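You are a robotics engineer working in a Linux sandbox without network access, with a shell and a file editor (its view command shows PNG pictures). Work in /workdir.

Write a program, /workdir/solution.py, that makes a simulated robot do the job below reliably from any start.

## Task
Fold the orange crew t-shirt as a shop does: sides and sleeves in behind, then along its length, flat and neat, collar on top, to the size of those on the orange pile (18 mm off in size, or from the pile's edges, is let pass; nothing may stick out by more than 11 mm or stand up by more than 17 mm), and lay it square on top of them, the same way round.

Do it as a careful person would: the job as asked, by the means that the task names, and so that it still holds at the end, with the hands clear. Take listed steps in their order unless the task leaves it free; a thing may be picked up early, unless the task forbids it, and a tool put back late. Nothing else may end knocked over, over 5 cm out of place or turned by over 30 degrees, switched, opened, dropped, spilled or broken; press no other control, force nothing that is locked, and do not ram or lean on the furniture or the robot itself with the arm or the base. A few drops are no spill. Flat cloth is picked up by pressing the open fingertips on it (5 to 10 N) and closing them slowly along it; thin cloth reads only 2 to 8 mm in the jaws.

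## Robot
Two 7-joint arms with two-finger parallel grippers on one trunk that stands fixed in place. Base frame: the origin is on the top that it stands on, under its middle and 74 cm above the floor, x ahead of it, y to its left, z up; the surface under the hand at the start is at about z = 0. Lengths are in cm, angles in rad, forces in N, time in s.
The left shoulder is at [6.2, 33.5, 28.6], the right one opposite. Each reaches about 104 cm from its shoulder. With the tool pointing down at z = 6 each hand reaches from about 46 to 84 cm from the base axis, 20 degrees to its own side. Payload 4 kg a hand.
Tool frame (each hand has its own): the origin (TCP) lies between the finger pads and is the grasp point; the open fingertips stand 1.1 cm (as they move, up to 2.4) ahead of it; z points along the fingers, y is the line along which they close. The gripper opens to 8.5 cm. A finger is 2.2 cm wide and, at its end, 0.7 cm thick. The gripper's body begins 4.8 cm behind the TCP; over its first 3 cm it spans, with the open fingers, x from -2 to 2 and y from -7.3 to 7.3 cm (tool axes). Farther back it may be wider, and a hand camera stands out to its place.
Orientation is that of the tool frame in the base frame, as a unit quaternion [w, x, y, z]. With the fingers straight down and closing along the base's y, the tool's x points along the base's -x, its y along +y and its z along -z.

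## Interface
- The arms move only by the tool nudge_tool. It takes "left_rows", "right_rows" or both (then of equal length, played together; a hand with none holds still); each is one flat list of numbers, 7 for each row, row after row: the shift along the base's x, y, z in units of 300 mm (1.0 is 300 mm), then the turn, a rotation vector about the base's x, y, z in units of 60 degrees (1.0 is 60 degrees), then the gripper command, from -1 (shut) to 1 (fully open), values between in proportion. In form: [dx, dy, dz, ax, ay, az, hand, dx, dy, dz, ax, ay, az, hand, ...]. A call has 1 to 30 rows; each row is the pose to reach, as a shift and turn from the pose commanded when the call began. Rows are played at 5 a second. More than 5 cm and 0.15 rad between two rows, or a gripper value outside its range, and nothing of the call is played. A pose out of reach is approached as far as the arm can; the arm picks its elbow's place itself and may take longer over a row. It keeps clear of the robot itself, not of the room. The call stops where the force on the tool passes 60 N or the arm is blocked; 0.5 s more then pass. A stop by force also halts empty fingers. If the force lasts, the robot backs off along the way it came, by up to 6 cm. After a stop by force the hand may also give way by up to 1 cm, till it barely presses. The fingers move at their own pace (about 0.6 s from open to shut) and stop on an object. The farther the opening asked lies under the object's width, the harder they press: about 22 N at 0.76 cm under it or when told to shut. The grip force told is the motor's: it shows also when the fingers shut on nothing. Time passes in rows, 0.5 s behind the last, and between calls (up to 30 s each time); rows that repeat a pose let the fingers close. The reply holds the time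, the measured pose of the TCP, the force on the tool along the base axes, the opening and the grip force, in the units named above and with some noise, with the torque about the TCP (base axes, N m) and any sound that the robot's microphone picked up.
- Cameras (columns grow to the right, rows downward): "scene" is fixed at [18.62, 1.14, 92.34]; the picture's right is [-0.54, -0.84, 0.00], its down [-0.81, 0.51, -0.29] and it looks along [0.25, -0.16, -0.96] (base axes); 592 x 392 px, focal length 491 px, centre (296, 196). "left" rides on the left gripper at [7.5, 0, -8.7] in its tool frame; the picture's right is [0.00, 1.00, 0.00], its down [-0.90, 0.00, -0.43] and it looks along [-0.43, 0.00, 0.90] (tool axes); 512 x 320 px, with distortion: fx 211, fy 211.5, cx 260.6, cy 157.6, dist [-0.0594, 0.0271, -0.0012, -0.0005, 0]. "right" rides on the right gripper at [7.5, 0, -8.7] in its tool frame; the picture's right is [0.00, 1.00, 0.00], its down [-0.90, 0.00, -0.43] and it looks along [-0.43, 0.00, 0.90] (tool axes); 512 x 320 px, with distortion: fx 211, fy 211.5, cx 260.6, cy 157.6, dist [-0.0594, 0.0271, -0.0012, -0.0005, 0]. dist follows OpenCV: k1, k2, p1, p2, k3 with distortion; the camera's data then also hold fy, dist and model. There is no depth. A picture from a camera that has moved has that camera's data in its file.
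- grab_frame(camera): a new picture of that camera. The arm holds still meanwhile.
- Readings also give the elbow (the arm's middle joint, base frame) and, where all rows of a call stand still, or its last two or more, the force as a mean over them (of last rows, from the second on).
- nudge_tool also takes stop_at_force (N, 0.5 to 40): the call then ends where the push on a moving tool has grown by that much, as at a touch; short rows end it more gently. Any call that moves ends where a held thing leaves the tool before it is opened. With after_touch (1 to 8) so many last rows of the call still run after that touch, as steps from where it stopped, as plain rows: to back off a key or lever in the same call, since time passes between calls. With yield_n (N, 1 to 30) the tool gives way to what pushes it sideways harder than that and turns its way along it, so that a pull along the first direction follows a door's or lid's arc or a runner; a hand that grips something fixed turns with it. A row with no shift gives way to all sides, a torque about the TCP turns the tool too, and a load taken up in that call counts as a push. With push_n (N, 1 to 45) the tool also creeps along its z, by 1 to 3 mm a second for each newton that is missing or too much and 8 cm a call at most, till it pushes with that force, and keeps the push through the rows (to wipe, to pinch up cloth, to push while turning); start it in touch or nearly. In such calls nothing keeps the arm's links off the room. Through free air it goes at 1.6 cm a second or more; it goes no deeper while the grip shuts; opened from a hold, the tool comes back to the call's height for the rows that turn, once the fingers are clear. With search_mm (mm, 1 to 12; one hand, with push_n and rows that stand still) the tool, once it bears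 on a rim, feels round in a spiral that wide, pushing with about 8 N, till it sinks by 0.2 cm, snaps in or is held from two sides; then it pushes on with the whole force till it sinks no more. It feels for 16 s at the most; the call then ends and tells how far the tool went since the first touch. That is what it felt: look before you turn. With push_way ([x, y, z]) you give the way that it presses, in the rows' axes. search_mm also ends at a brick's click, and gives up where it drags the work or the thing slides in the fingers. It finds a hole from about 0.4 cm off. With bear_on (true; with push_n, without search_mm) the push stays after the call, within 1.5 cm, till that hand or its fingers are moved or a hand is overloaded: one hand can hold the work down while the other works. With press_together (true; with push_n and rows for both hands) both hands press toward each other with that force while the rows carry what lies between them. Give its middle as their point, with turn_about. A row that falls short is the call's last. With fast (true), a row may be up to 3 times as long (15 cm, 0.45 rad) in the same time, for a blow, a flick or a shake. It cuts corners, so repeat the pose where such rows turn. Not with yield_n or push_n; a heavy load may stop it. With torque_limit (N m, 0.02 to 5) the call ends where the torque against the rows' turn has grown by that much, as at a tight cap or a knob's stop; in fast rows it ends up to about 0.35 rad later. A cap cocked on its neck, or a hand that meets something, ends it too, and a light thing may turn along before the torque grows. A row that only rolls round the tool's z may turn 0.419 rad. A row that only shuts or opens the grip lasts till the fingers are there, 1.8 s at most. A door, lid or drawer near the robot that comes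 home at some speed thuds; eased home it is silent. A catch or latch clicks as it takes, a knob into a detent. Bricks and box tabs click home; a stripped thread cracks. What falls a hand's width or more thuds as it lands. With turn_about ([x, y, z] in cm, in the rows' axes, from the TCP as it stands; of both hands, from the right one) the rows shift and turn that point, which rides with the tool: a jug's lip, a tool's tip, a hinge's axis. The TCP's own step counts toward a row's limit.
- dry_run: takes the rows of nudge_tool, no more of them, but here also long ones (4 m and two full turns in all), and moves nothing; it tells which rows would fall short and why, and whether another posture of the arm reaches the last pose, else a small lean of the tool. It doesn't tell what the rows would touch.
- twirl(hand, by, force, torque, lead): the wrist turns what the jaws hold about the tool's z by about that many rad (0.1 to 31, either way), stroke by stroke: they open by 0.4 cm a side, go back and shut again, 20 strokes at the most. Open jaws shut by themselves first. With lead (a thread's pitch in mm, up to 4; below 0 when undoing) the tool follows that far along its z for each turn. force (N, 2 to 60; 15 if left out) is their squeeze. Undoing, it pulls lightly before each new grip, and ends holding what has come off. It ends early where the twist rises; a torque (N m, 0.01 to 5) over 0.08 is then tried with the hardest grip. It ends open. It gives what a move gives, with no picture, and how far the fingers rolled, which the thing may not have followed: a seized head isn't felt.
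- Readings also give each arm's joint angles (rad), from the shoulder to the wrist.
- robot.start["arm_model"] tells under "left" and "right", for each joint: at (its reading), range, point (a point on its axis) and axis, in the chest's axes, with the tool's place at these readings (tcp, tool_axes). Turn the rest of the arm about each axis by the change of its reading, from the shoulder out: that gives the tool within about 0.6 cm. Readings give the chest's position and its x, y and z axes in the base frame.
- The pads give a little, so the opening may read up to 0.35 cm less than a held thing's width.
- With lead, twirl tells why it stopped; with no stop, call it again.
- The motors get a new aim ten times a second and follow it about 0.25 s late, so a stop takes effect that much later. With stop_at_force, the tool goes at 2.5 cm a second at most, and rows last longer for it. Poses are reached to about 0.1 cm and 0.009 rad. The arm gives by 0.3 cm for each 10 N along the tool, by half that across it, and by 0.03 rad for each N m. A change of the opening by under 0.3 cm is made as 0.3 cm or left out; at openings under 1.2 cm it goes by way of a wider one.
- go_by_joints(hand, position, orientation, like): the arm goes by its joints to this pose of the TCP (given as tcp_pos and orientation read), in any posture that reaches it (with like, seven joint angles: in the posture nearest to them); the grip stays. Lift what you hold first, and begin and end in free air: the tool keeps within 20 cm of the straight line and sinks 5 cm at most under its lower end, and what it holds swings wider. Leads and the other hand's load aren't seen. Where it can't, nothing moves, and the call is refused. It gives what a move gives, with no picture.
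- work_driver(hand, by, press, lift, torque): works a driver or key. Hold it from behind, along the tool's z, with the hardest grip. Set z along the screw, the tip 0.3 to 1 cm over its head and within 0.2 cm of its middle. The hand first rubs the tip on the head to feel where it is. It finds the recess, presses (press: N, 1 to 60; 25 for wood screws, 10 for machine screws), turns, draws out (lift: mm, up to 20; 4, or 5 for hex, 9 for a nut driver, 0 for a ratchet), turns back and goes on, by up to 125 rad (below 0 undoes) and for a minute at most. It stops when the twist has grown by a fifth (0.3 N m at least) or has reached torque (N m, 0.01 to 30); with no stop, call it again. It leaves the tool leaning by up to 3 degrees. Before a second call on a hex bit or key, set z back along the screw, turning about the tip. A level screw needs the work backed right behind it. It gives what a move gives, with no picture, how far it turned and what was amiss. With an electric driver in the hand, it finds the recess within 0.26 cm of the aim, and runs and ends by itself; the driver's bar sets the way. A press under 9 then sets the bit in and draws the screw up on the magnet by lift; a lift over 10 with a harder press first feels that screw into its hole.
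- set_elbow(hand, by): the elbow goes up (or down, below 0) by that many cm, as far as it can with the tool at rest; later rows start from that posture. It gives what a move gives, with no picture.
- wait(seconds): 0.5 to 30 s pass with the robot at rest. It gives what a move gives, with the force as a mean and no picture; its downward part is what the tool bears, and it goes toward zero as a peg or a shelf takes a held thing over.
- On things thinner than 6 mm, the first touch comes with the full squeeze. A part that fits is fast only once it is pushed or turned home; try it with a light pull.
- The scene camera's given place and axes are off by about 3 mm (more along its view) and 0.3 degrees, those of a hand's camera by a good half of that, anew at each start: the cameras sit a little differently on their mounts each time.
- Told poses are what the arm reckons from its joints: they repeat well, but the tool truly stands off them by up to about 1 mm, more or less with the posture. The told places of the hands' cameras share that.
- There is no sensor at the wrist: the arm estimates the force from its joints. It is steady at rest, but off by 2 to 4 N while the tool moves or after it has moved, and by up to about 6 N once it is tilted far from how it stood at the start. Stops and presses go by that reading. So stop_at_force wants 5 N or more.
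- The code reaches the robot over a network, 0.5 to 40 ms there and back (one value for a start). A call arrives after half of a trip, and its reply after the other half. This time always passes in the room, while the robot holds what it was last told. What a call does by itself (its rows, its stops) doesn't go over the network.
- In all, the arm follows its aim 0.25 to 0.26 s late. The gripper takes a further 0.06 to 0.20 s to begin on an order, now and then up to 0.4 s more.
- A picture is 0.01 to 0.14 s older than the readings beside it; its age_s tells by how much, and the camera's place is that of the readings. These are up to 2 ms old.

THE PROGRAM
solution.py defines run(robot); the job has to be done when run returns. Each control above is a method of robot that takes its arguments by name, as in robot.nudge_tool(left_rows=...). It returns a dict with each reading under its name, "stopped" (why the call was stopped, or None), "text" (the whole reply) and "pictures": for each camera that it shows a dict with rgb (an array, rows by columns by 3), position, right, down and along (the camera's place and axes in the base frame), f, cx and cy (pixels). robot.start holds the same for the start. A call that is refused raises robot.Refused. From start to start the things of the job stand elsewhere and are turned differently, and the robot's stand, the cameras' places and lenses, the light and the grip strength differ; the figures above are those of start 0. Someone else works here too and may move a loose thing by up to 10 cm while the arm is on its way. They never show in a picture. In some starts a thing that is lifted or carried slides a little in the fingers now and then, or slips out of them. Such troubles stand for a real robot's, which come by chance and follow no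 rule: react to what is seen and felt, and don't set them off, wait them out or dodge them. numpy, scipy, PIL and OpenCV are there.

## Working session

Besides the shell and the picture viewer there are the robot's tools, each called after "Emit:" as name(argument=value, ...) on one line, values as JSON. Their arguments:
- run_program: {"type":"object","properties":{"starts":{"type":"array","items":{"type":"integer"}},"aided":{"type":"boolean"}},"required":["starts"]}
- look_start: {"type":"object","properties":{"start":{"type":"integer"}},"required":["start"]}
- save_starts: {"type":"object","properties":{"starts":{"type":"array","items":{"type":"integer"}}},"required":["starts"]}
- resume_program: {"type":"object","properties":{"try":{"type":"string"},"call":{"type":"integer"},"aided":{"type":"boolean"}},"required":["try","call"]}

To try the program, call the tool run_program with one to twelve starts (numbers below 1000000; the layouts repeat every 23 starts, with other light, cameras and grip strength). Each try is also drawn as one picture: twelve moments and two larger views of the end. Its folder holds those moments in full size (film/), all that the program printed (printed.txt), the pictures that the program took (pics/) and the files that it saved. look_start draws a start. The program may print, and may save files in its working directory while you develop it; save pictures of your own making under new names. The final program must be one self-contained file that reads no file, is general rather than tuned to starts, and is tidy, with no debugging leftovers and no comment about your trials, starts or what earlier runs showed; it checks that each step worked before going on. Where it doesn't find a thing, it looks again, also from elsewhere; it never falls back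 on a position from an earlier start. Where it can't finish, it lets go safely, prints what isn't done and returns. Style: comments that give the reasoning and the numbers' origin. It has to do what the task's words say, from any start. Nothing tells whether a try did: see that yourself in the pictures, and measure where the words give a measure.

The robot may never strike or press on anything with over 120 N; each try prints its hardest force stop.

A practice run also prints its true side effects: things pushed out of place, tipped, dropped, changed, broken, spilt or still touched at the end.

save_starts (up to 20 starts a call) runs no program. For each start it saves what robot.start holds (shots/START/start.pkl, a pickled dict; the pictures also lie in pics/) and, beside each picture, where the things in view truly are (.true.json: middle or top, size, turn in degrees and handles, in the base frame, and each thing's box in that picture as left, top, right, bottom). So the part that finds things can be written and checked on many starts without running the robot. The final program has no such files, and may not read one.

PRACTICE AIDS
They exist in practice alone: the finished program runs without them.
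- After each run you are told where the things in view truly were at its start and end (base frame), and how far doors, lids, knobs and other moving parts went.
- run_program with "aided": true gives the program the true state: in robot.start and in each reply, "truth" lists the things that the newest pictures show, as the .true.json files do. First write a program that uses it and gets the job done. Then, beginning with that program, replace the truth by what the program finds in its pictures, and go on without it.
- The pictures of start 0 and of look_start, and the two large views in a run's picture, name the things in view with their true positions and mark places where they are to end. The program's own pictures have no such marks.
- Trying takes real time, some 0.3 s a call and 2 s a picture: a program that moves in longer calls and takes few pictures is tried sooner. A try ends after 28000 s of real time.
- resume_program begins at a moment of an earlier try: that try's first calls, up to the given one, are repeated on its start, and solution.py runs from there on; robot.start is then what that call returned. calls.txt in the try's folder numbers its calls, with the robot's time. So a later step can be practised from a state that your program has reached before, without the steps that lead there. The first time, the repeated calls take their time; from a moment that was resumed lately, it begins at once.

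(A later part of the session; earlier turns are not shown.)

```bash
cd /workdir && cat src/c_see.py src/d_bench.py
```

```text
# -------------------------------------------------------------------- seeing

CELL = 0.25                         # cm for each cell of a top view

# The log of red over green does not change with shade. Over the bare top's, the
# cloth's is higher by 0.43 and the floor's by up to 0.18; the print's is lower.
CLOTH_RED = 0.43

# Where a hand's own open fingers show in its camera (pixels), with a margin.
OWN_FINGERS = np.array([(0, 262), (45, 243), (118, 228), (160, 182), (196, 182), (198, 228),
                        (180, 290), (342, 290), (324, 228), (326, 182), (362, 182), (404, 228),
                        (477, 243), (512, 256), (512, 320), (0, 320)])


class Picture:
    """A camera's picture, with the parts that show the robot masked out."""

    def __init__(self, data, camera, spheres):
        self.data, self.camera, self.rgb = data, camera, data["rgb"]
        self.eye = np.array(data["position"], float)
        logs = np.log(cv2.GaussianBlur(self.rgb.astype(np.float32), (0, 0), 0.7) + 4)
        self.redness = logs[..., 0] - logs[..., 1]
        self.yellowness = logs[..., 1] - logs[..., 2]
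        self.clear = np.ones(self.redness.shape, np.uint8)
        if camera in HANDS:
            cv2.fillPoly(self.clear, [OWN_FINGERS], 0)
        ball = unit([v for v in itertools.product((-1, 0, 1), repeat=3) if any(v)])
        for hand, centres in spheres.items():
            count = len(ARM_RADII) if hand == camera else len(RADII)
            for i in range(count):
                pair = [i, max(i - 1, 0)] if i < len(ARM_RADII) else [i]
                self.clear[self.covered(np.concatenate([centres[k] + ball * (RADII[k] + 1.2) for k in pair]))] = 0

    def covered(self, points):
        """The pixels that the hull of some points covers."""
        u, v = self.project(points)
        pixels, mask = np.c_[u, v][u > -9000], np.zeros(self.clear.shape, np.uint8)
        if len(pixels) > 2:
            cv2.fillConvexPoly(mask, cv2.convexHull(np.round(pixels).astype(np.int32)), 1)
        return mask > 0

    def project(self, points):
        """Pixel columns and rows of points; far outside for those not in front."""
        c = self.data
        d = np.asarray(points, float) - self.eye
        depth = d @ np.array(c["along"])
        x, y = (d @ np.array(c[axis]) / np.maximum(depth, 1e-3) for axis in ("right", "down"))
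        r2 = x * x + y * y
        bad = (depth < 1.0) | (r2 > 4.0)
        k1, k2, p1, p2, k3 = c.get("dist", [0.0] * 5)
        r2 = np.minimum(r2, 4.0)
        k = 1 + r2 * (k1 + r2 * (k2 + r2 * k3))
        u = c["f"] * (x * k + 2 * p1 * x * y + p2 * (r2 + 2 * x * x)) + c["cx"]
        v = c.get("fy", c["f"]) * (y * k + p1 * (r2 + 2 * y * y) + 2 * p2 * x * y) + c["cy"]
        return np.where(bad, -1e4, u).astype(np.float32), np.where(bad, -1e4, v).astype(np.float32)

    def sample(self, points, *layers):
        """Whether a 2-D array of points is seen, and the layers' values there."""
        u, v = self.project(points)
        rows, columns = self.clear.shape
        seen = (u > 1) & (u < columns - 2) & (v > 1) & (v < rows - 2)
        seen &= cv2.remap(self.clear, u, v, cv2.INTER_NEAREST) > 0
        return (seen, *(cv2.remap(layer, u, v, cv2.INTER_LINEAR) for layer in layers))

    def coarseness(self, points):
        """How many cm of a level plane go on one pixel at these points."""
        d = points - self.eye
        return np.abs(d @ np.array(self.data["along"])) ** 1.5 / np.sqrt(np.abs(d[..., 2])) / self.data["f"]


class Grid:
    """Cells on a level plane: rows go along x, columns along y."""

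    def __init__(self, low, high, cell=CELL):
        self.low, self.cell = np.array(low, float), cell
        self.xy = np.stack(np.meshgrid(*(np.arange(a, b, cell) for a, b in zip(low, high)),
                                       indexing="ij"), -1)
        self.shape = self.xy.shape[:2]

    def points(self, z):
        return np.concatenate([self.xy, np.full((*self.shape, 1), z)], -1)

    def read(self, layer, xy, order=1):
        index = (np.asarray(xy) - self.low) / self.cell
        return ndimage.map_coordinates(layer, np.moveaxis(index.reshape(-1, 2), -1, 0), np.float32,
                                       order=order, mode="nearest").reshape(index.shape[:-1])

    def depth(self, mask):
        """Signed distance to a mask's rim in cm, positive inside."""
        inside, outside = (cv2.distanceTransform(m.astype(np.uint8), cv2.DIST_L2, 5) for m in (mask, ~mask))
        return np.clip(np.where(mask, inside - 0.5, 0.5 - outside) * self.cell, -200, 200)

    def disc(self, radius):
        n = 2 * int(round(radius / self.cell)) + 1
        return cv2.getStructuringElement(cv2.MORPH_ELLIPSE, (n, n))

    def morph(self, mask, operation, radius):
        return cv2.morphologyEx(mask.astype(np.uint8), operation, self.disc(radius)) > 0

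    def piece(self, mask, xy):
        """The connected part of a mask that lies nearest to a point."""
        labels = ndimage.label(mask)[0]
        return labels == labels.flat[np.where(mask, norm(self.xy - xy), np.inf).argmin()]

    def outline(self, mask):
        contours = cv2.findContours(mask.astype(np.uint8), cv2.RETR_EXTERNAL, cv2.CHAIN_APPROX_NONE)[0]
        return max(contours, key=len)[:, 0, ::-1] * self.cell + self.low


class TopView:
    """Pictures laid together on a level plane: which cells are known, which show
    cloth, and how much print. `ignore` gives the corners of a thing to leave out."""

    def __init__(self, pictures, bench, centre, half, z, ignore=None, cell=CELL):
        self.pictures, self.z = pictures, z
        self.grid = grid = Grid(centre - half, centre + half, cell)
        points = grid.points(z)
        reds, coarse = [], []
        for pic in pictures:
            seen, red = pic.sample(points, pic.redness)
            if ignore is not None:
                seen &= pic.sample(points, pic.covered(ignore).astype(np.float32))[1] < 0.5
            reds.append(red - bench.wood_colour(pic)[0])
            # A slanting view is as bad as a coarse one: it shifts whatever stands up.
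            slant = norm(points[..., :2] - pic.eye[:2]) / (pic.eye[2] - z)
            unsure = 0.0 if pic.camera in HANDS else 0.15       # the scene camera is the worse mounted
            coarse.append(np.where(seen, pic.coarseness(points) + 0.25 * slant + unsure, np.inf))
        reds, coarse = np.array(reds), np.array(coarse)
        best = coarse.min(0)
        self.known = np.isfinite(best)
        # Cloth is where all good views show it; that drops the sides of raised folds.
        self.red = np.where(self.known, np.where(coarse <= 1.25 * best, reds, np.inf).min(0), 0.0)
        self.on_top = bench.depth(grid.xy) > 0
        self.orange = grid.morph(self.red > CLOTH_RED * np.where(self.on_top, 0.5, 0.7), cv2.MORPH_OPEN, 0.5)
        # The print makes holes and notches in the orange, none over 2.5 cm wide.
        self.cloth = ndimage.binary_fill_holes(grid.morph(self.orange, cv2.MORPH_CLOSE, 1.3)) & self.known
        sharpest = np.take_along_axis(reds, coarse.argmin(0)[None], 0)[0]
        inner = grid.morph(self.cloth, cv2.MORPH_ERODE, 1.0)
        self.print = np.clip((0.7 - sharpest / CLOTH_RED) / 0.5, 0, 1) * inner


def view_ways(arm, target, height, long_way=None):
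    """Ways (as in Rig.trial) for the hand's camera to have the target in the middle
    of the picture's clear upper part (15 degrees over its axis), from as nearly
    straight above as may be and with `long_way` across the picture."""
    out = arm.outward(target)
    ups = heading(bearing(out) + np.array([0, 30, -30, 60, -60]))
    if long_way is not None:
        ups = heading(bearing(long_way) + np.array([90, -90, 70, -70, 110, -110]))
    ways = []
    for up, back, aside in itertools.product(ups, (0, 8, -8, 16, -16, 26, 38), (0, 10, -10, 20, -20)):
        eye = at(target - out * back + left_of(out) * aside, height)
        sight = unit(at(target) - eye)
        right = unit(np.cross(sight, at(up)))
        z = spin(right, CAMERA_PITCH - 15) @ sight
        r = np.column_stack([np.cross(right, z), right, z])
        skew = 0 if long_way is None else abs(up @ long_way)
        ways.append(((back ** 2 + aside ** 2) / 800 + 0.5 * skew, [(eye - r @ CAMERA_PLACE, r)], None))
    return ways


# ----------------------------------------------------------------- the bench

class Slab(Frame):
    """A folded shirt: its middle, the direction from its collar to its fold, its
    length and width, and the height of its top."""

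    def __init__(self, centre, along, size, top):
        super().__init__(centre, along, left_of(along))
        self.centre, self.along, self.size, self.top = self.origin, self.first, np.array(size), top

    def distance(self, xy):
        """How far points lie outside the rectangle; negative inside."""
        d = np.abs(self.local(xy)) - self.size / 2
        return norm(np.maximum(d, 0)) + np.minimum(d.max(-1), 0)

    def corners(self, margin=0.0):
        return self.world(np.array([(1, 1), (1, -1), (-1, -1), (-1, 1)]) * (self.size / 2 + margin))

    def box(self, margin):
        return np.array([at(xy, z) for xy in self.corners(margin) for z in (0.0, self.top)])


class Bench:
    """What is known of the top that the robot stands on: its front edge, the walls
    round it, what stands on it, and the pile."""

    def __init__(self, rig):
        self.rig, self.pile = rig, None
        self.grid = Grid((-50, -100), (120, 130), 1.0)
        self.bare = np.zeros(self.grid.shape, bool)
        self.seen = np.zeros(self.grid.shape, bool)
        self.steps = []
        self.columns = np.array([arm.shoulder[:2] for arm in rig.arms.values()])
        self.start_spheres = np.concatenate([rig.spheres(h)[0] for h in HANDS])
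        self.colours = {}

    def depth(self, xy):
        """Distance in from the front edge."""
        return self.offset - xy @ self.normal

    def wood_colour(self, pic):
        """The bare top's redness and yellowness in a picture; where too little of it
        shows, those last seen by that camera."""
        seen, red, yellow = pic.sample(self.grid.points(0), pic.redness, pic.yellowness)
        seen &= (self.depth(self.grid.xy) > 2) & (self.depth(self.grid.xy) < 65)
        if pic.camera in self.colours:
            known = self.colours[pic.camera]
            seen &= (np.abs(red - known[0]) < 0.15) & (yellow > known[1] - 0.15)
        if seen.sum() > 150:
            self.colours[pic.camera] = np.median(red[seen]), np.median(yellow[seen])
        return self.colours.get(pic.camera, (0.22, 0.34))      # the usual figures for this wood

    def find_edge(self, pictures):
        """The front edge is the longest straight line with the redder floor beyond it."""
        grid = Grid((-20, -90), (110, 110), 0.5)
        for pic in pictures:
            seen, red = pic.sample(grid.points(0), pic.redness)
            plain = ndimage.binary_erosion(seen & (np.abs(red - np.median(red[seen])) < 0.3), iterations=4)
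            slope = np.stack([ndimage.gaussian_filter(red, 1.5, order=o) for o in ((1, 0), (0, 1))], -1) / grid.cell
            steep = plain & (norm(slope) > 0.02)
            self.steps.append(np.c_[grid.xy[steep], slope[steep]])
        steps = np.concatenate(self.steps)
        xy, slope, lines = steps[:, :2], steps[:, 2:], []
        for normal in heading(np.arange(-85, 85, 0.5)):
            votes = np.clip(slope @ normal, -0.08, 0.08) * (np.abs(unit(slope) @ normal) > 0.9)
            bins = np.arange(0, 90, 0.25) + (self.columns @ normal).max()
            tally = ndimage.gaussian_filter1d(np.histogram(xy @ normal, bins, weights=votes)[0], 2)
            lines.append((tally.max(), bins[tally.argmax()] + 0.125, normal))
        _, self.offset, self.normal = max(lines, key=lambda line: line[0])
        self.along = left_of(self.normal)

    def learn(self, pictures):
        """Add pictures to the map of the top."""
        grid = self.grid
        on_top = self.depth(grid.xy) > 0
        for pic in pictures:
            seen, red, yellow = pic.sample(grid.points(0), pic.redness, pic.yellowness)
            red, yellow = (layer - wood for layer, wood in zip((red, yellow), self.wood_colour(pic)))
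            # Walls and things are greyer or bluer than wood; cloth lies on wood.
            cloth = ndimage.binary_fill_holes(grid.morph(seen & (red > 0.1), cv2.MORPH_CLOSE, 2))
            bare = seen & on_top & (((np.abs(red) < 0.1) & (yellow > -0.09)) | cloth)
            self.bare |= grid.morph(bare, cv2.MORPH_OPEN, 2)
            self.seen |= seen & on_top
        # A wall is taken to stand just behind the farthest bare top seen that way, or
        # behind the arms as they stood at first, and 13 cm or more from a shoulder.
        self.rig.walls = []
        taken = grid.morph(self.seen & ~grid.morph(self.bare, cv2.MORPH_CLOSE, 2), cv2.MORPH_OPEN, 2)
        for normal in (-self.normal, self.along, -self.along):
            offset = max(np.sort(grid.xy[self.bare] @ normal)[-40] - 1, (self.columns @ normal).max() + 13,
                         (self.start_spheres[:, :2] @ normal + np.tile(RADII, 2)).max() + 2)
            self.rig.walls.append((normal, offset))
            taken |= grid.xy @ normal > offset
        for foot in (*self.columns, (0.0, 0.0)):
            taken |= norm(grid.xy - foot) < 6.0
        self.clearance = grid.depth(~taken)

    def clear(self, xy):
        """Distance from whatever stands on the top, the pile apart."""
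        return self.grid.read(self.clearance, xy)

    def room(self, xy):
        """Distance from anything that is not bare top."""
        room = np.minimum(self.depth(xy), self.clear(xy))
        return room if self.pile is None else np.minimum(room, self.pile.distance(xy))

    def fence(self, xy):
        """Distance from the line of the columns and the mast. Cloth that is taken across
        that line catches on them."""
        column, half = self.columns.max(0), np.abs(xy)[..., 1:] * [0, 1] + xy[..., :1] * [1, 0]
        return norm(half - column * np.clip(half @ column / (column @ column), 0, 1)[..., None]) - 6.0

    def cramp(self, xy):
        """A price for cloth that lies on points (the last axis but one). Lying partly
        on the pile or hanging over the edge is less bad than meeting a column; with
        a quarter over the edge it may slide to the floor."""
        over, clear = np.clip(-self.depth(xy) / 3, 0, 1).mean(-1), np.minimum(self.clear(xy), self.fence(xy))
        return (short(clear, 1.0).max(-1) / 5 + 3 * (clear < 0).mean(-1)
                + 2 * over + (over / 0.15) ** 4 + 3 * np.clip(1 - self.pile.distance(xy) / 2, 0, 1).mean(-1))


# A shirt of the pile as it shows from above, in its own axes: its size, and the
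# print's bar and emblem as (from, to, half width).
SLAB_SIZE = np.array([23.6, 21.0])
SLAB_PRINT = ((7.0, 9.3, 6.0, 1.0), (-1.2, 6.1, 3.7, 0.45))


def print_pattern(uv):
    """How much print a folded shirt shows at points of its own."""
    return sum(share * np.clip(np.minimum(np.minimum(uv[..., 0] - a, b - uv[..., 0]),
                                          half - np.abs(uv[..., 1])) + 0.5, 0, 1)
               for a, b, half, share in SLAB_PRINT)


def find_slab(view, near=None, within=np.inf):
    """The place in a view that looks most like a folded shirt, and how much so
    (1 at best): cloth within the rectangle, none round it, the print in its place."""
    grid, step = view.grid, int(round(1.0 / view.grid.cell))
    cloth, printed = (cv2.blur(layer.astype(np.float32), (step, step))[::step, ::step]
                      for layer in (view.known * (2.0 * view.cloth - 1), view.print))
    xy = grid.xy[::step, ::step]
    kernel = Grid((-20, -20), (21, 21), 1.0).xy
    allowed = np.ones(cloth.shape, bool) if near is None else norm(xy - near) < within
    best = (-np.inf, None)
    for along in heading(np.arange(0, 360, 6)):
        slab = Slab((0, 0), along, SLAB_SIZE, view.z)
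        d, pattern = slab.distance(kernel), print_pattern(slab.local(kernel))
        inside, ring = d < -0.5, (d > 0.5) & (d < 3)
        shape = 0.3 * inside / inside.sum() - 0.2 * ring / ring.sum()
        pattern = (pattern - pattern[inside].mean()) * inside
        score = sum(cv2.filter2D(layer, -1, weights.astype(np.float32), borderType=cv2.BORDER_CONSTANT)
                    for layer, weights in ((cloth, shape), (printed, 0.5 * pattern / (pattern ** 2).sum())))
        k = np.unravel_index(np.where(allowed, score, -np.inf).argmax(), score.shape)
        if score[k] > best[0]:
            best = (score[k], Slab(xy[k], along, SLAB_SIZE, view.z))
    return best[1], best[0]


def fit_slab(view, slab):
    """Fit the rectangle to the cloth's outline: its sides give the direction, and
    the outer tenth of the outline on each side gives that side's place."""
    body = view.grid.morph(view.orange | (slab.distance(view.grid.xy) < -2.5), cv2.MORPH_OPEN, 0.5)
    rim = view.grid.outline(view.grid.piece(body, slab.centre))
    rim = rim[(np.abs(slab.distance(rim)) < 3.5) & (view.grid.read(view.grid.depth(view.known), rim) > 1)]
    for _ in range(3):
        uv = slab.local(rim)
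        slopes, bounds = [], np.zeros((2, 2))
        for axis, sign in itertools.product((0, 1), (-1, 1)):
            side = uv[(sign * uv[:, axis] > slab.size[axis] / 2 - 3.5)
                      & (np.abs(uv[:, 1 - axis]) < slab.size[1 - axis] / 2 - 3)]
            if len(side) < 6 / view.grid.cell:
                bounds[axis, (sign + 1) // 2] = np.nan
                continue
            bounds[axis, (sign + 1) // 2] = sign * (np.percentile(sign * side[:, axis], 90) + view.grid.cell / 2)
            if (axis, sign) != (0, -1):             # the collar's end is not straight
                slopes.append(np.polyfit(side[:, 1 - axis], side[:, axis], 1)[0] * (1 if axis else -1))
        for axis in (0, 1):                         # a hidden side is taken from its opposite
            low, high = bounds[axis]
            if np.isnan(low) or np.isnan(high):
                middle = np.nan_to_num(np.fmax(low + slab.size[axis] / 2, high - slab.size[axis] / 2))
                bounds[axis] = middle + slab.size[axis] * np.array([-0.5, 0.5])
        along = turned(slab.along, np.degrees(np.mean(slopes)) if slopes else 0.0)
        slab = Slab(slab.world(bounds.mean(1)), along, bounds[:, 1] - bounds[:, 0], slab.top)
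    return slab


def print_height(pictures, slab):
    """The height at which two pictures from different places agree on the print."""
    uv = Grid((-3, -8), (11, 8)).xy
    heights, agreement = np.arange(1.0, 12.0, 0.2), []
    for z in heights:
        points = np.concatenate([slab.world(uv), np.full((*uv.shape[:2], 1), z)], -1)
        (seen_a, a), (seen_b, b) = (pic.sample(points, pic.redness) for pic in pictures)
        both = seen_a & seen_b
        agreement.append(np.corrcoef(a[both], b[both])[0, 1] if both.mean() > 0.5 else -1)
    return heights[np.argmax(agreement)], max(agreement)
```

```bash
cd /workdir && cat src/e_shirt.py
```

```text
# ----------------------------------------------------------------- the shirt

# The shirt as measured lying flat: u runs from the hem to the collar, v across.
HEM, ARMPIT, TIP, SEAM, NECK = np.array([(0, 17.7), (31, 17.25), (38.4, 26.5), (43.3, 14.5), (47.7, 5.6)])
HALF_OUTLINE = np.array([HEM, ARMPIT, (30.8, 21.1), TIP, SEAM, NECK, (46.8, 2.5)])
OUTLINE = np.concatenate([HALF_OUTLINE, HALF_OUTLINE[::-1] * [1, -1]])
MIRROR = np.array([1.0, -1.0])
DIAGONAL = norm(TIP - HEM * MIRROR)
LENGTH = NECK[0]
PRINT_MIDDLE = np.array([31.8, 0.0])        # the print's centre of area; it covers 60 cm2
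HALF_WIDTH = 10.2               # with both sides folded in: just inside the pile's width
STRIP = np.array([(0, 1), (LENGTH, 1), (LENGTH, -1), (0, -1)]) * [1, HALF_WIDTH]


def along_rim(polygon, step=1.0):
    """Points at even steps round a polygon."""
    closed = np.concatenate([polygon, polygon[:1]])
    way = np.r_[0, np.cumsum(norm(np.diff(closed, axis=0)))]
    return np.column_stack([np.interp(np.arange(0, way[-1], step), way, c) for c in closed.T])


def inside(polygon, points):
    """Signed distance of points to a polygon's rim, positive inside."""
    contour = polygon.astype(np.float32)
    return np.array([cv2.pointPolygonTest(contour, (float(x), float(y)), True)
                     for x, y in points.reshape(-1, 2)]).reshape(points.shape[:-1])


def spread_over(polygon, step=6.0):
    """Points evenly over a polygon, with its corners."""
    points = Grid(polygon.min(0) + 1, polygon.max(0), step).xy.reshape(-1, 2)
    return np.concatenate([points[inside(polygon, points) > 0], polygon])


def shirt_in(frames, first, second):
    """The shirt's own frame, where it trails behind two held points of its +v side."""
    t = unit(first - second)
    own = Frame((first + second) / 2, t, -left_of(t))
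    return Frame(frames.world(own.local(np.zeros(2))), *(frames.way(np.array([own.first[k], own.second[k]])) for k in (0, 1)))


class Cloth:
    """The shirt in a view: its cells and its rim. For each point of the rim: whether it
    is a true edge on the bare top, and the way that points out of the cloth."""
    STEP = 0.5                  # between the rim's points

    def __init__(self, view, bench):
        self.view, grid = view, view.grid
        cloth = view.cloth & (bench.depth(grid.xy) > -4)
        by_pile = bench.pile.distance(grid.xy)
        # Cloth on both sides of the pile may be one piece that lies across it.
        labels, count = ndimage.label(cloth | (~view.known & (by_pile < 5)))
        areas = np.bincount(labels[cloth], minlength=count + 1) * grid.cell ** 2
        self.area = areas.max()
        if self.area < 100:             # even a tight heap covers twice that
            raise Trouble("the shirt is not in sight")
        self.mask = cloth & (labels == areas.argmax())
        self.mask &= grid.morph(grid.morph(self.mask, cv2.MORPH_OPEN, 1.0), cv2.MORPH_DILATE, 4.0)
        self.cells = grid.xy[self.mask]
        self.centre = self.cells.mean(0)
        self.depth = grid.depth(self.mask)
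        self.sure = view.known & (bench.depth(grid.xy) > 0.5)
        self.sure[[0, -1]] = self.sure[:, [0, -1]] = False
        self.rim = rim = along_rim(ndimage.gaussian_filter1d(grid.outline(self.mask), 1.5, 0, mode="wrap"), self.STEP)
        self.true_edge = grid.read(grid.depth(self.sure), rim) > 0.7
        self.unseen = (~self.true_edge & (bench.depth(rim) > 2) & (bench.pile.distance(rim) > 5)).sum() * self.STEP
        # Within 4 cm of an edge point: where the cloth's weight lies, and its share,
        # which is a half on a straight edge and a quarter at a square corner.
        disc = grid.disc(4.0).astype(np.float32)
        self.share, *middle = (grid.read(cv2.filter2D((self.mask * layer).astype(np.float32), -1, disc / disc.sum()), rim)
                               for layer in (1.0, grid.xy[..., 0], grid.xy[..., 1]))
        self.out = unit(rim - np.column_stack(middle) / self.share[:, None])
        self.corners = np.flatnonzero((self.share == ndimage.minimum_filter1d(self.share, 11, mode="wrap"))
                                      & (self.share < 0.44) & self.true_edge)
        self.print_area = (view.print * self.mask).sum() * grid.cell ** 2
        self.print_middle = np.average(self.cells, 0, view.print[self.mask] + 1e-9)

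    def flanks(self):
        """Stretches of the rim that look like the shirt's side, from the hem's corner by
        the armpit's notch to the sleeve's tip, the likeliest first. Each comes as its
        unlikeness, the shirt's frame, and the rim's points at the tip and the hem's corner."""
        rim, share, count, found = self.rim, self.share, len(self.rim), []
        hollow = dot(np.roll(rim, 6, 0) + np.roll(rim, -6, 0) - 2 * rim, self.out)
        notches = np.flatnonzero((hollow == ndimage.maximum_filter1d(hollow, 15, mode="wrap")) & (hollow > 1.2))
        for armpit, way in itertools.product(notches, (1, -1)):
            options = []
            for hem, tip in itertools.permutations(self.corners, 2):
                side, sleeve = (way * steps % count * self.STEP for steps in (armpit - hem, tip - armpit))
                if not (18 < side < 38 and 7 < sleeve < 20):
                    continue
                first = unit(rim[armpit] - rim[hem])
                frame = Frame((0, 0), first, left_of(first) * np.sign(left_of(first) @ self.out[armpit]))
                frame.origin = rim[armpit] - frame.way(ARMPIT)
                shorter = frame.local(rim[hem])[0]      # pleats shorten the side; nothing lengthens it
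                off = [shorter / (5 if shorter > 0 else 2), (side - ARMPIT[0] + shorter) / 2,
                       norm(frame.local(rim[tip]) - TIP) / 3, *short(0.27, share[[hem, tip]]) / 0.08]
                options.append((norm(np.array(off)), frame, (tip, hem)))
            found += sorted(options, key=lambda option: option[0])[:1]
        return sorted((option for option in found if option[0] < 3.5), key=lambda option: option[0])

    def fit(self, frame, near):
        """Fit the flat shirt's outline to the cloth round its point `near`, from a frame
        on. Returns the new frame and the mean gap that is left within 10 cm."""
        grid, rim = self.view.grid, along_rim(OUTLINE)
        weights = np.exp(-(norm(rim - near) / 16) ** 2) + 0.03
        printed = np.clip((self.print_area - 40) / 15, 0, 1) * np.exp(-(norm(near - PRINT_MIDDLE) / 25) ** 2)
        sure = self.sure.astype(np.float32)

        def misfit(change):
            shirt = frame.moved(near, change[:2], change[2])
            xy = shirt.world(rim)
            off = (shirt.world(PRINT_MIDDLE) - self.print_middle) * printed
            return np.r_[weights * grid.read(self.depth, xy) * grid.read(sure, xy), np.tile(off, 6)]

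        def slopes(change):     # over steps that are longer than a cell's grain
            return np.column_stack([(misfit(change + step) - misfit(change - step)) / 0.4 for step in 0.2 * np.eye(3)])

        change = optimize.least_squares(misfit, np.zeros(3), slopes, loss="cauchy", f_scale=0.6, x_scale=[1, 1, 2]).x
        shirt = frame.moved(near, change[:2], change[2])
        xy = shirt.world(rim[norm(rim - near) < 10])
        return shirt, np.where(grid.read(sure, xy) > 0.5, np.abs(grid.read(self.depth, xy)), 1.5).mean()

    def sides(self, frame, places):
        """Where the cloth begins and ends along the frame's second axis, at places on its first."""
        u, v = frame.local(self.cells).T
        rows = [v[np.abs(u - place) < 0.5] for place in places]
        return np.array([(row.min(), row.max()) if len(row) else (0.0, 0.0) for row in rows])

    def strip(self):
        """The frame of a shirt with its sides folded in, its length and its sides."""
        _, size, degrees = cv2.minAreaRect(self.rim.astype(np.float32))
        first = heading(degrees + 90 * (size[1] > size[0]))
        first *= np.sign((self.print_middle - self.centre) @ first) or 1
        frame = Frame(self.centre, first, left_of(first))
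        for _ in range(2):
            hem, neck = np.percentile(frame.local(self.cells)[:, 0], [0.3, 99.9])
            places = hem + np.arange(2.0, 39.0)
            slope, offset = np.polyfit(places - hem, self.sides(frame, places).mean(1), 1)
            first = unit(frame.way((1, slope)))
            frame = Frame(frame.world((hem, offset)), first, left_of(first))
        return frame, neck - hem, self.sides(frame, np.arange(2.0, 43.0))
```

```bash
cd /workdir && cat src/f_hands.py
```

```text
# ------------------------------------------------------------ handling cloth

HOVER = 9.0                     # fingertips over the cloth before a pinch


class Hold:
    """A pinch at a point of the cloth's edge, `out` pointing off the cloth.

    Without `across`, one fingertip is set down `bite` inside the edge and stays
    there, while the other sweeps the edge up against it. With it, both are set
    down `bite` inside and close along that direction, raising a small ridge.
    `swings` are turns of the closing line that do as well, `splays` leans that keep
    two hands apart, `support` the height of what the cloth lies on."""

    def __init__(self, point, out, bite=3.0, opening=5.0, across=None, swings=(0,), splays=((0, 0),), support=0.0):
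        self.point, self.out, self.across = np.array(point), unit(out), across
        self.bite, self.opening, self.swings, self.splays, self.support = bite, opening, swings, np.array(splays, float), support

    def closing(self, swing):
        return turned(self.out if self.across is None else self.across, swing)

    def spots(self, swing):
        """The middle between the fingertips when they touch down, and when shut."""
        if self.across is not None:
            return (self.point - self.out * self.bite,) * 2
        shut = self.point - self.closing(swing) * (self.bite - 0.2)
        return shut + self.closing(swing) * (self.opening / 2 - 0.2), shut

    def fingers(self, swing):
        """Where the two fingertips touch down."""
        return self.spots(swing)[0] + np.outer((1, -1), self.closing(swing)) * (self.opening / 2 + 0.4)

    def placed(self, frame):
        """This hold, given in a frame, as it is on the top."""
        return Hold(frame.world(self.point), frame.way(self.out), self.bite, self.opening,
                    None if self.across is None else frame.way(self.across),
                    [swing * frame.handedness() for swing in self.swings], frame.way(self.splays), self.support)


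def turn_price(degrees):
    """For turning the line between two hands that hold the shirt."""
    return (degrees / 100) ** 4


def drawn_out(hang, draw):
    """The stops (as in Lay) that draw out a shirt which hangs down by `hang`. Its far end
    stays where it touches if the hands sink no faster than they go on. What a short
    draw leaves is let down in a fold at the end."""
    top = hang + 4
    low = max(top - draw, 4.5)
    return [(draw * (1 - f), top + (low - top) * f, 24 * f) for f in (0.0, 0.3, 0.65, 1.0)] + [(0.0, 3.3, 30)]


def doubled_under(hang, draw):
    """The stops that lay only the nearest `draw` cm flat; the rest goes under it."""
    return [(draw - 15, hang + 4, 0), (draw, draw, 0), (draw - 4, draw - 2, 0), (0.4 * draw, 0.5 * draw, 14), (0.0, 3.3, 28)]


class Lay:
    """A kind of lay, and its price at every place on the bench.

    In a lay the shirt is lifted by one hold, or two that are `span` apart when taut,
    until it hangs free; then it is drawn down onto the top so that it trails out flat
    behind the hands. It ends in a frame: the origin between the hands, the first axis
    toward the first hold, the second along the cloth.

    `paths` are (stops, price), the stops being (place on the second axis, height,
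    degrees by which the fingers trail). judge(frames, stops) prices
    how the shirt would lie."""
    TURNS = np.arange(0, 360, 10)

    def __init__(self, rig, bench, span, paths, judge, stretch=5.0):
        self.span, self.most, self.paths = span, span + stretch, [stops for stops, _ in paths]
        self.offsets = np.array([span / 2, -span / 2] if span else [0.0])
        xy = bench.grid.xy[::2, ::2].reshape(-1, 2)
        reach = np.sort([rig.reach(h, xy) for h in HANDS], 0)[len(self.offsets) - 1]
        xy = xy[(xy[:, 0] > 0) & (reach < 2) & (bench.room(xy) > 1)]
        place, turn, side = (v.ravel() for v in np.meshgrid(range(len(xy)), self.TURNS, (1, -1) if span else (1,)))
        frames = Frame(xy[place], heading(turn), left_of(heading(turn)) * side[:, None])
        frames = frames[(bench.room(self.hands_at(frames, 0.0)) > 1).all(1)]
        parts = []
        for k, (stops, extra) in enumerate(paths):
            price = extra + self.hazard(bench, frames, stops)
            some = np.argsort(price)[:12000]
            parts.append((some, np.full(len(some), k), price[some] + judge(frames[some], stops)))
        some, self.path, self.own = (np.concatenate(v) for v in zip(*parts))
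        self.frames = frames[some]
        self.prices = {hands: self.own + np.concatenate([self.effort(rig, frames[part[0]], hands, stops)
                                                         for part, stops in zip(parts, self.paths)])
                       for hands in itertools.permutations(HANDS, len(self.offsets))}
        least = np.full((2, len(self.TURNS)), 9.0)
        np.minimum.at(least, self.index(self.frames), np.min(list(self.prices.values()), 0))
        self.least = (least[:, None] + turn_price(wrap(self.TURNS[:, None] - self.TURNS))).min(2) - least.min()

    def index(self, frames):
        return (frames.handedness() < 0).astype(int), np.round(bearing(frames.first) / 10).astype(int) % len(self.TURNS)

    def onward(self, frames):
        """What this kind of lay costs more than at best, for holds that lie along the
        first axis of the frames and are to end in a frame of the same handedness."""
        return self.least[self.index(frames)]

    def blame(self, frame):
        """Raise the price round a frame in which the lay has failed."""
        near = (norm(self.frames.origin - frame.origin) < 10) & (dot(self.frames.second, frame.second) > 0.9)
        self.prices = {hands: price + 1.0 * near for hands, price in self.prices.items()}

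    def hands_at(self, frames, place):
        return frames.world(np.c_[self.offsets, place + 0 * self.offsets])

    def hazard(self, bench, frames, stops):
        """A price for what the hanging cloth would brush, and for holding it out over the
        floor, where it would be lost if it slipped; a single hand must not do that."""
        places = [place for place, _, _ in stops]
        swept = frames.world(list(itertools.product(np.linspace(-0.5, 0.5, 5 if self.span else 2) * max(self.span, 10),
                                                    np.linspace(min(places), max(places), 6))))
        return ((short(np.minimum(bench.fence(swept), bench.clear(swept)).min(1), 6.0) / 5) ** 2
                + 2 * (bench.pile.distance(swept) < 0).mean(1)
                + (short(bench.pile.distance(self.hands_at(frames, 0.0)).min(1), 7.0) / 5) ** 2
                + (short(bench.depth(self.hands_at(frames, places[0])).mean(1), 0.0 if self.span else 12.0) / 8) ** 2)

    def effort(self, rig, frames, hands, stops):
        """A rough price for the arms."""
        price = 0.0
        for (place, z, trail), weight in ((stops[0], 0.5), (stops[2], 0.5), (stops[-1], 1.0)):
            xy = self.hands_at(frames, place)
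            for k, h in enumerate(hands):
                if z < 5 and self.span:
                    price = price + rig.reach(h, xy[:, k], -frames.second, 3.0, -trail)
                else:
                    price = price + weight * rig.reach(h, xy[:, k], None, z - 3, limit=min(36 + z, 72))
            if self.span:
                price = price + weight * rig.tangle({h: xy[:, k] for k, h in enumerate(hands)})
        return price


class Hands:
    """Looking at cloth, pinching it, and laying it down."""

    def __init__(self, robot):
        self.rig = Rig(robot)
        self.bench = Bench(self.rig)

    # Looking

    def pictures_of(self, centre, long_way, height=58.0, apart=12.0):
        """Pictures of a place from both hands, side by side over it; from one, where
        there is no room for both."""
        rig = self.rig
        left = long_way * np.sign(long_way[1] + 1e-6) * apart
        plan = rig.rehearse({h: view_ways(rig.arms[h], centre + side * left, height, long_way)
                             for h, side in zip(HANDS, (1, -1))}, breadth=90)
        if plan is None:
            return [self.picture_of(centre, height, long_way)]
        rig.begin(plan)
        pictures = [rig.picture(h) for h in HANDS]
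        self.bench.learn(pictures)
        return pictures

    def picture_of(self, centre, height, long_way=None, offset=None):
        """One hand's picture of a place, from straight above it or `offset` aside."""
        rig = self.rig

        def ways(i):
            found = view_ways(rig.arms[HANDS[i]], centre, height, long_way)
            if offset is not None:
                found = [(norm((p + r @ CAMERA_PLACE)[:2] - centre - offset) / 15, [(p, r)], None)
                         for _, [(p, r)], _ in found]
            return {HANDS[i]: found}

        i, plan = rig.choose([0.2 * rig.reach(h, centre) for h in HANDS], ways)
        rig.begin(plan)
        picture = rig.picture(HANDS[i])
        self.bench.learn([picture])
        return picture

    # Pinching

    def pinch_ways(self, hand, hold):
        """The ways (as in Rig.trial) in which a hand can take a hold. The tool leans
        only about its closing line, so that both fingertips touch."""
        arm, ways = self.rig.arms[hand], []
        for swing, splay, flip in itertools.product(hold.swings, hold.splays, (1, -1)):
            closing, (spot, _) = hold.closing(swing), hold.spots(swing)
            if hold.support == 0 and self.bench.room(hold.fingers(swing)).min() < 0.7:
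                continue
            side = left_of(closing)
            lean = arm.easy_lean(at(spot, hold.support + 2), side * (splay @ side), side, 36 - norm(splay) / 2)
            r = tool_down(closing * flip, lean)
            p = tips_at(at(spot, hold.support), r, hold.opening)
            ways.append(((abs(swing) + norm(lean)) / 150, [(p + UP * HOVER, r), (p, r)], (swing, flip, tuple(splay))))
        return ways

    def carry_pose(self, hand, p, closing, wish=(0.0, 0.0), way=None, limit=60):
        """The tool at p, leaning as little off `wish` as the arm's reach allows."""
        arm = self.rig.arms[hand]
        lean = arm.easy_lean(p, np.array(wish)) if way is None else arm.easy_lean(
            p, arm.easy_lean(p, np.array(wish), way, limit), None, 24)
        return p, tool_down(closing, lean)

    def carry_ways(self, hand, hold, stops, way=None, pinches=None):
        """The ways to take a hold and carry it through stops: (place, turn, lean)."""
        return [(price, poses + [self.carry_pose(hand, p, turned(hold.closing(swing) * flip, turn),
                                                 turned(splay, turn) + lean, way) for p, turn, lean in stops],
                 (swing, flip, splay)) for price, poses, (swing, flip, splay) in pinches or self.pinch_ways(hand, hold)]

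    def check_edge(self, hand, hold):
        """See from close above that the edge is still where it was, and aim at it anew."""
        picture = self.rig.picture(hand)
        steps = np.arange(-4.5, 4.6, 0.15)
        xy = hold.point + steps[:, None, None] * hold.out + np.linspace(-0.6, 0.6, 5)[:, None] * left_of(hold.out)
        seen, red = picture.sample(np.concatenate([xy, np.full((*xy.shape[:2], 1), 0.6)], -1), picture.redness)
        seen = seen.all(1)
        if seen[np.abs(steps) < 1.5].all():
            cloth = np.median(red, 1) - self.bench.wood_colour(picture)[0] > CLOTH_RED / 2
            edges = steps[:-1][cloth[:-1] & ~cloth[1:] & seen[:-1] & seen[1:]] + 0.075
            if len(edges) == 0 or np.abs(edges).min() > 3.0:
                raise Trouble("the cloth is no longer where it was seen")
            hold.point = hold.point + hold.out * edges[np.abs(edges).argmin()]

    def pinch(self, plan, check=True):
        """Take a plan's holds."""
        rig, holds = self.rig, plan.holds
        rig.begin(plan)
        for h, hold in holds.items():
            if check:
                self.check_edge(h, hold)
        down = {h: tips_at(at(hold.spots(plan.notes[h][0])[0], hold.support), rig.aim[h][1], hold.opening)
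                for h, hold in holds.items()}
        rig.move({h: (down[h] + UP * 4, None, holds[h].opening) for h in holds} | {"rows": 3},
                 {h: (down[h] + UP * 1.2,) for h in holds}, {h: (down[h] + UP * 0.15,) for h in holds} | {"rows": 2})
        # The arm gives by 0.4 cm for 10 N: where it stands now is the cloth's level, and
        # 0.25 cm under that presses with 6 N. The tips grow longer as they close.
        rig.move({h: (tips_at(at(hold.spots(plan.notes[h][0])[1], hold.support + rig.pose(h)[0][2] - down[h][2] - 0.3),
                              rig.aim[h][1], 0.0), None, 0.0) for h, hold in holds.items()} | {"rows": 5})
        self.check_grip(holds)

    def check_grip(self, hands):
        if any(self.rig.opening(h) < 0.12 for h in hands):      # cloth reads 0.2 cm or more
            raise Trouble("the fingers hold no cloth")

    def stretch(self, most):
        """Draw the hands apart until the cloth between them is taut: beyond that
        its pull grows by 2 N for each cm."""
        rig, slack = self.rig, np.inf
        way = unit(rig.aim["left"][0] - rig.aim["right"][0])
        while norm(rig.aim["left"][0] - rig.aim["right"][0]) < most:
            rig.move({h: (rig.aim[h][0] + way * side * 0.6,) for h, side in zip(HANDS, (1, -1))})
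            pull = (rig.force("right") - rig.force("left")) @ way / 2
            slack = min(slack, pull, 1.0)
            if pull > max(slack, -1.0) + 2.5:
                break
        self.check_grip(HANDS)
        return norm(rig.aim["left"][0] - rig.aim["right"][0])

    def let_go(self, legs):
        """Open a little while drawing off along the first leg, which leaves the cloth
        lying flat; open fully on the way up."""
        rig = self.rig
        first, *rest = legs
        rig.withdraw({h: (rig.aim[h][0] + (p - rig.aim[h][0]) * 0.25, None, 4.0) for h, (p, r) in first.items()} | {"rows": 3},
                     first, *({h: (*pose, OPEN) for h, pose in leg.items()} for leg in rest))

    # Choosing places

    def home(self):
        """The roomiest place that both hands reach."""
        xy = self.bench.grid.xy[60:110, 60:140].reshape(-1, 2)
        price = short(self.bench.room(xy), 25) / 10 + sum(self.rig.reach(h, xy) for h in HANDS)
        return xy[(price + np.abs(xy[:, 1]) / 50).argmin()]

    def pinch_price(self, frames, *holds):
        """A rough price for taking holds (one or two) that are given in frames."""
        rig, prices, spots = self.rig, [], [frames.world(hold.spots(0)[1]) for hold in holds]
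        for hands in itertools.permutations(HANDS, len(holds)):
            price = rig.tangle(dict(zip(hands, spots))) if len(holds) == 2 else 0.0
            for h, hold, spot in zip(hands, holds, spots):
                price = price + np.min([rig.reach(h, spot, frames.way(left_of(hold.closing(swing)))) + abs(swing) / 150
                                        for swing in hold.swings], 0)
            prices.append(price)
        # Cloth seldom lies just as planned, so 3 cm of room are asked round the fingers.
        return np.min(prices, 0) + sum((short(self.bench.room(frames.world(hold.fingers(0))).min(-1), 3.0) / 2.5) ** 2
                                       for hold in holds)

    # Laying

    def plan_lay(self, holds, kind, extra=0.0):
        """The hands, the frame and the plan for a lay; `extra` is added to its frames' prices."""
        rig, frames, span, count = self.rig, kind.frames, kind.span, len(kind.own)
        start = np.array([hold.point for hold in holds])
        middle = start.mean(0)
        turn = wrap(bearing(frames.first) - bearing(start[0] - start[-1])) if span else np.zeros(count)
        # On the way to the first stop the cloth hangs under the hands and must pass the columns.
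        there = frames.origin + frames.second * np.array([stops[0][0] for stops in kind.paths])[kind.path, None]
        extra = extra + turn_price(turn)
        for f in (0.25, 0.5, 0.75):
            line = heading(bearing(start[0] - start[-1]) + f * turn)[:, None] * np.linspace(-0.5, 0.5, 5)[:, None] * span
            extra = extra + short(self.bench.fence((middle + (there - middle) * f)[:, None] + line).min(1), 6.0) / 6
        options, totals, traits = [], [], []
        for hands, price in kind.prices.items():
            pinches = {h: self.pinch_ways(h, hold) for h, hold in zip(hands, holds)}
            pinches = {h: list({way[2]: way for _, way, _, _ in rig.trial(h, ways)}.values()) for h, ways in pinches.items()}
            plan = rig.rehearse(pinches)
            if plan:
                options.append((hands, pinches))
                totals.append(price + extra + plan.cost / 2)
                traits.append(np.c_[frames.origin / 7, frames.first * 3, frames.second, np.full(count, len(options))])
        if not options:
            raise Trouble("the arms do not reach the holds")

        def build(index):
            (hands, pinches), i = options[index // count], index % count
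            frame, built = frames[i], {}
            (b, z, _), *rest = kind.paths[kind.path[i]]
            # The fingers trail at the end, so that what they hold lies down forward.
            rest += [(-4, rest[-1][1] + 1.5, rest[-1][2]), (-4, 14, rest[-1][2] / 2)]
            for h, hold, a in zip(hands, holds, kind.offsets):
                # Until it is stretched the cloth is given 4 cm of slack, or what it had.
                near = np.sign(a) * min(abs(a) - 2, norm(hold.point - middle) - hold.bite / 2)
                between = (middle + frame.world((0, b))) / 2 + turned(unit(hold.point - middle), turn[i] / 2) * abs(near)
                stops = [(at(hold.spots(0)[1], 10), 0, 0), (at(between, 0.7 * z), turn[i] / 2, 0), (at(frame.world((near, b)), z), turn[i], 0)]
                stops += [(at(frame.world((a, place)), height), turn[i], frame.second * trail) for place, height, trail in rest]
                if not span:        # a single hand turns along with its arm
                    out = rig.arms[h].outward
                    stops = [(p, wrap(bearing(out(p)) - bearing(out(hold.point))), 0) for p, _, _ in stops]
                built[h] = self.carry_ways(h, hold, stops, frame.second if span else None, pinches[h])
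            return built

        index, plan = rig.choose(np.concatenate(totals), build, np.concatenate(traits))
        frame = frames[index % count]
        self.note("lay", options[index // count][0], frame.origin, round(bearing(frame.first)), round(bearing(-frame.second)), kind.paths[kind.path[index % count]][0][0], round(plan.cost, 2), np.concatenate(totals)[index], kind.own[index % count], plan)
        plan.holds, plan.frame, plan.kind = dict(zip(options[index // count][0], holds)), frame, kind
        return plan

    def lay(self, plan):
        """Lift the shirt by a plan's holds and lay it."""
        rig, span = self.rig, plan.kind.span
        self.pinch(plan)
        try:
            rig.move(plan.leg(2), plan.leg(3), plan.leg(4))
            self.check_grip(plan.holds)
            wider = at(plan.frame.first) * (self.stretch(plan.kind.most) - 1.2 - span) / 2 if span else 0.0
            legs = [{h: (plan.poses[h][k][0] + wider * sign, plan.poses[h][k][1]) for h, sign in zip(plan.holds, (1, -1))}
                    for k in range(5, len(plan))]
            rig.move(*legs[:-2])
            self.check_grip(plan.holds)
            self.let_go(legs[-2:])
        except Trouble:
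            plan.kind.blame(plan.frame)
            raise

    def plan_carry(self, holds, paths):
        """The plan for carrying holds through their stops."""
        orders = list(itertools.permutations(HANDS, len(holds)))
        i, plan = self.rig.choose([0.0, 0.0], lambda i: {
            h: self.carry_ways(h, hold, stops) for h, hold, stops in zip(orders[i], holds, paths)})
        plan.holds = dict(zip(orders[i], holds))
        return plan

    # Sliding

    def plan_slide(self, now, spots, outline, goals, prices):
        """The plan for pressing the open fingertips on spots of a folded shirt and sliding
        it over the top into one of some frames. Spots and outline are in its frame."""
        rig, bench, pivot = self.rig, self.bench, np.mean(spots, 0)
        shift, turn = goals.world(pivot) - now.world(pivot), wrap(bearing(goals.first) - bearing(now.first))
        price = prices + norm(shift) / 150 + turn_price(1.3 * turn)
        allowed = np.minimum(np.minimum(bench.room(now.world(outline)).min(), bench.room(goals.world(outline)).min(1)), 1.0)
        for f in (0.25, 0.5, 0.75):
            price += short(bench.room(now.moved(pivot, shift * f, turn * f).world(outline)).min(1), allowed) / 2
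        orders, totals = list(itertools.permutations(HANDS, len(spots))), []
        for hands in orders:
            totals.append(price.copy())
            for frames in (now, goals):
                places = {h: frames.world(spot) for h, spot in zip(hands, spots)}
                totals[-1] += sum(rig.reach(h, xy, limit=30.0) for h, xy in places.items()) / 2
                totals[-1] += rig.tangle(places) / 2 if len(spots) == 2 else 0.0

        def build(index):
            built, i = {}, index % len(price)
            for h, spot in zip(orders[index // len(price)], spots):
                built[h] = []
                for way in [(0, 1), (0, -1), (1, 0), (-1, 0)]:
                    poses = []
                    for f in (0.0, 0.5, 1.0):
                        frame = now.moved(pivot, shift[i] * f, turn[i] * f)
                        p, closing = at(frame.world(spot)), frame.way(way)
                        r = tool_down(closing, rig.arms[h].easy_lean(p + UP * 2, way=left_of(closing), limit=36))
                        poses.append((tips_at(p, r, OPEN), r))
                    lifted = [(p + UP * HOVER, r) for p, r in poses]
                    built[h].append((0.2 * abs(way[0]), lifted[:1] + poses + lifted[-1:], None))
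            return built

        traits = np.concatenate([np.c_[shift / 7, turn / 15, np.full(len(turn), k)] for k in range(2)])
        index, plan = rig.choose(np.concatenate(totals), build, traits)
        plan.frame = goals[index % len(price)]
        self.note("slide", orders[index // len(price)], shift[index % len(price)], turn[index % len(price)], plan.cost, prices[index % len(price)], plan)
        return plan

    def slide(self, plan):
        rig = self.rig
        rig.begin(plan)
        heights = self.press(plan.leg(1), 3.0, 5.0)
        rig.withdraw(*({h: (p + UP * heights[h], r) for h, (p, r) in plan.leg(k).items()} | {"step": 1.3} for k in (2, 3)), plan.leg(4))

    def press(self, poses, clear, force):
        """Lower the fingertips from `clear` over poses until they press with a force.
        Returns how far over the poses they have stayed."""
        rig, heights, unloaded = self.rig, dict.fromkeys(poses, clear), None
        while True:
            rig.withdraw({h: (p + UP * heights[h], r) for h, (p, r) in poses.items()})
            unloaded = unloaded or {h: rig.force(h)[2] for h in poses}
            going = [h for h in poses if rig.force(h)[2] - unloaded[h] < force and heights[h] > -0.2]
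            if not going:
                return heights
            for h in going:
                heights[h] -= 0.6 if heights[h] > 1.6 else 0.25

    def make_safe(self):
        """After a step went wrong: put down on the top what is still held, open the
        hands and raise them."""
        rig = self.rig
        rig.aim = {h: rig.pose(h) for h in HANDS}
        for h in HANDS:
            if rig.grip[h] < OPEN and rig.opening(h) < 0.12:
                rig.play({h: (rig.aim[h][0] + UP * 2, None, OPEN), "rows": 3})
        holding = [h for h in HANDS if rig.opening(h) < 3.0]
        if holding:
            middle = np.mean([rig.aim[h][0] for h in holding], 0)
            if middle[2] > 12:
                shift = self.home() - middle[:2]
                for z in (middle[2], 9.0):
                    rig.play({h: self.carry_pose(h, at(rig.aim[h][0][:2] + shift, z), rig.aim[h][1][:2, 1]) for h in holding})
                    shift = np.zeros(2)
        for h in HANDS:
            p = rig.aim[h][0]
            if rig.opening(h) < OPEN - 0.5:
                rig.play({h: (p + UP * 0.5, None, OPEN), "rows": 4})
            if p[2] < 15:
                rig.play({h: self.carry_pose(h, at(p, 16), rig.aim[h][1][:2, 1])})

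    def note(self, *words):
        pass
```

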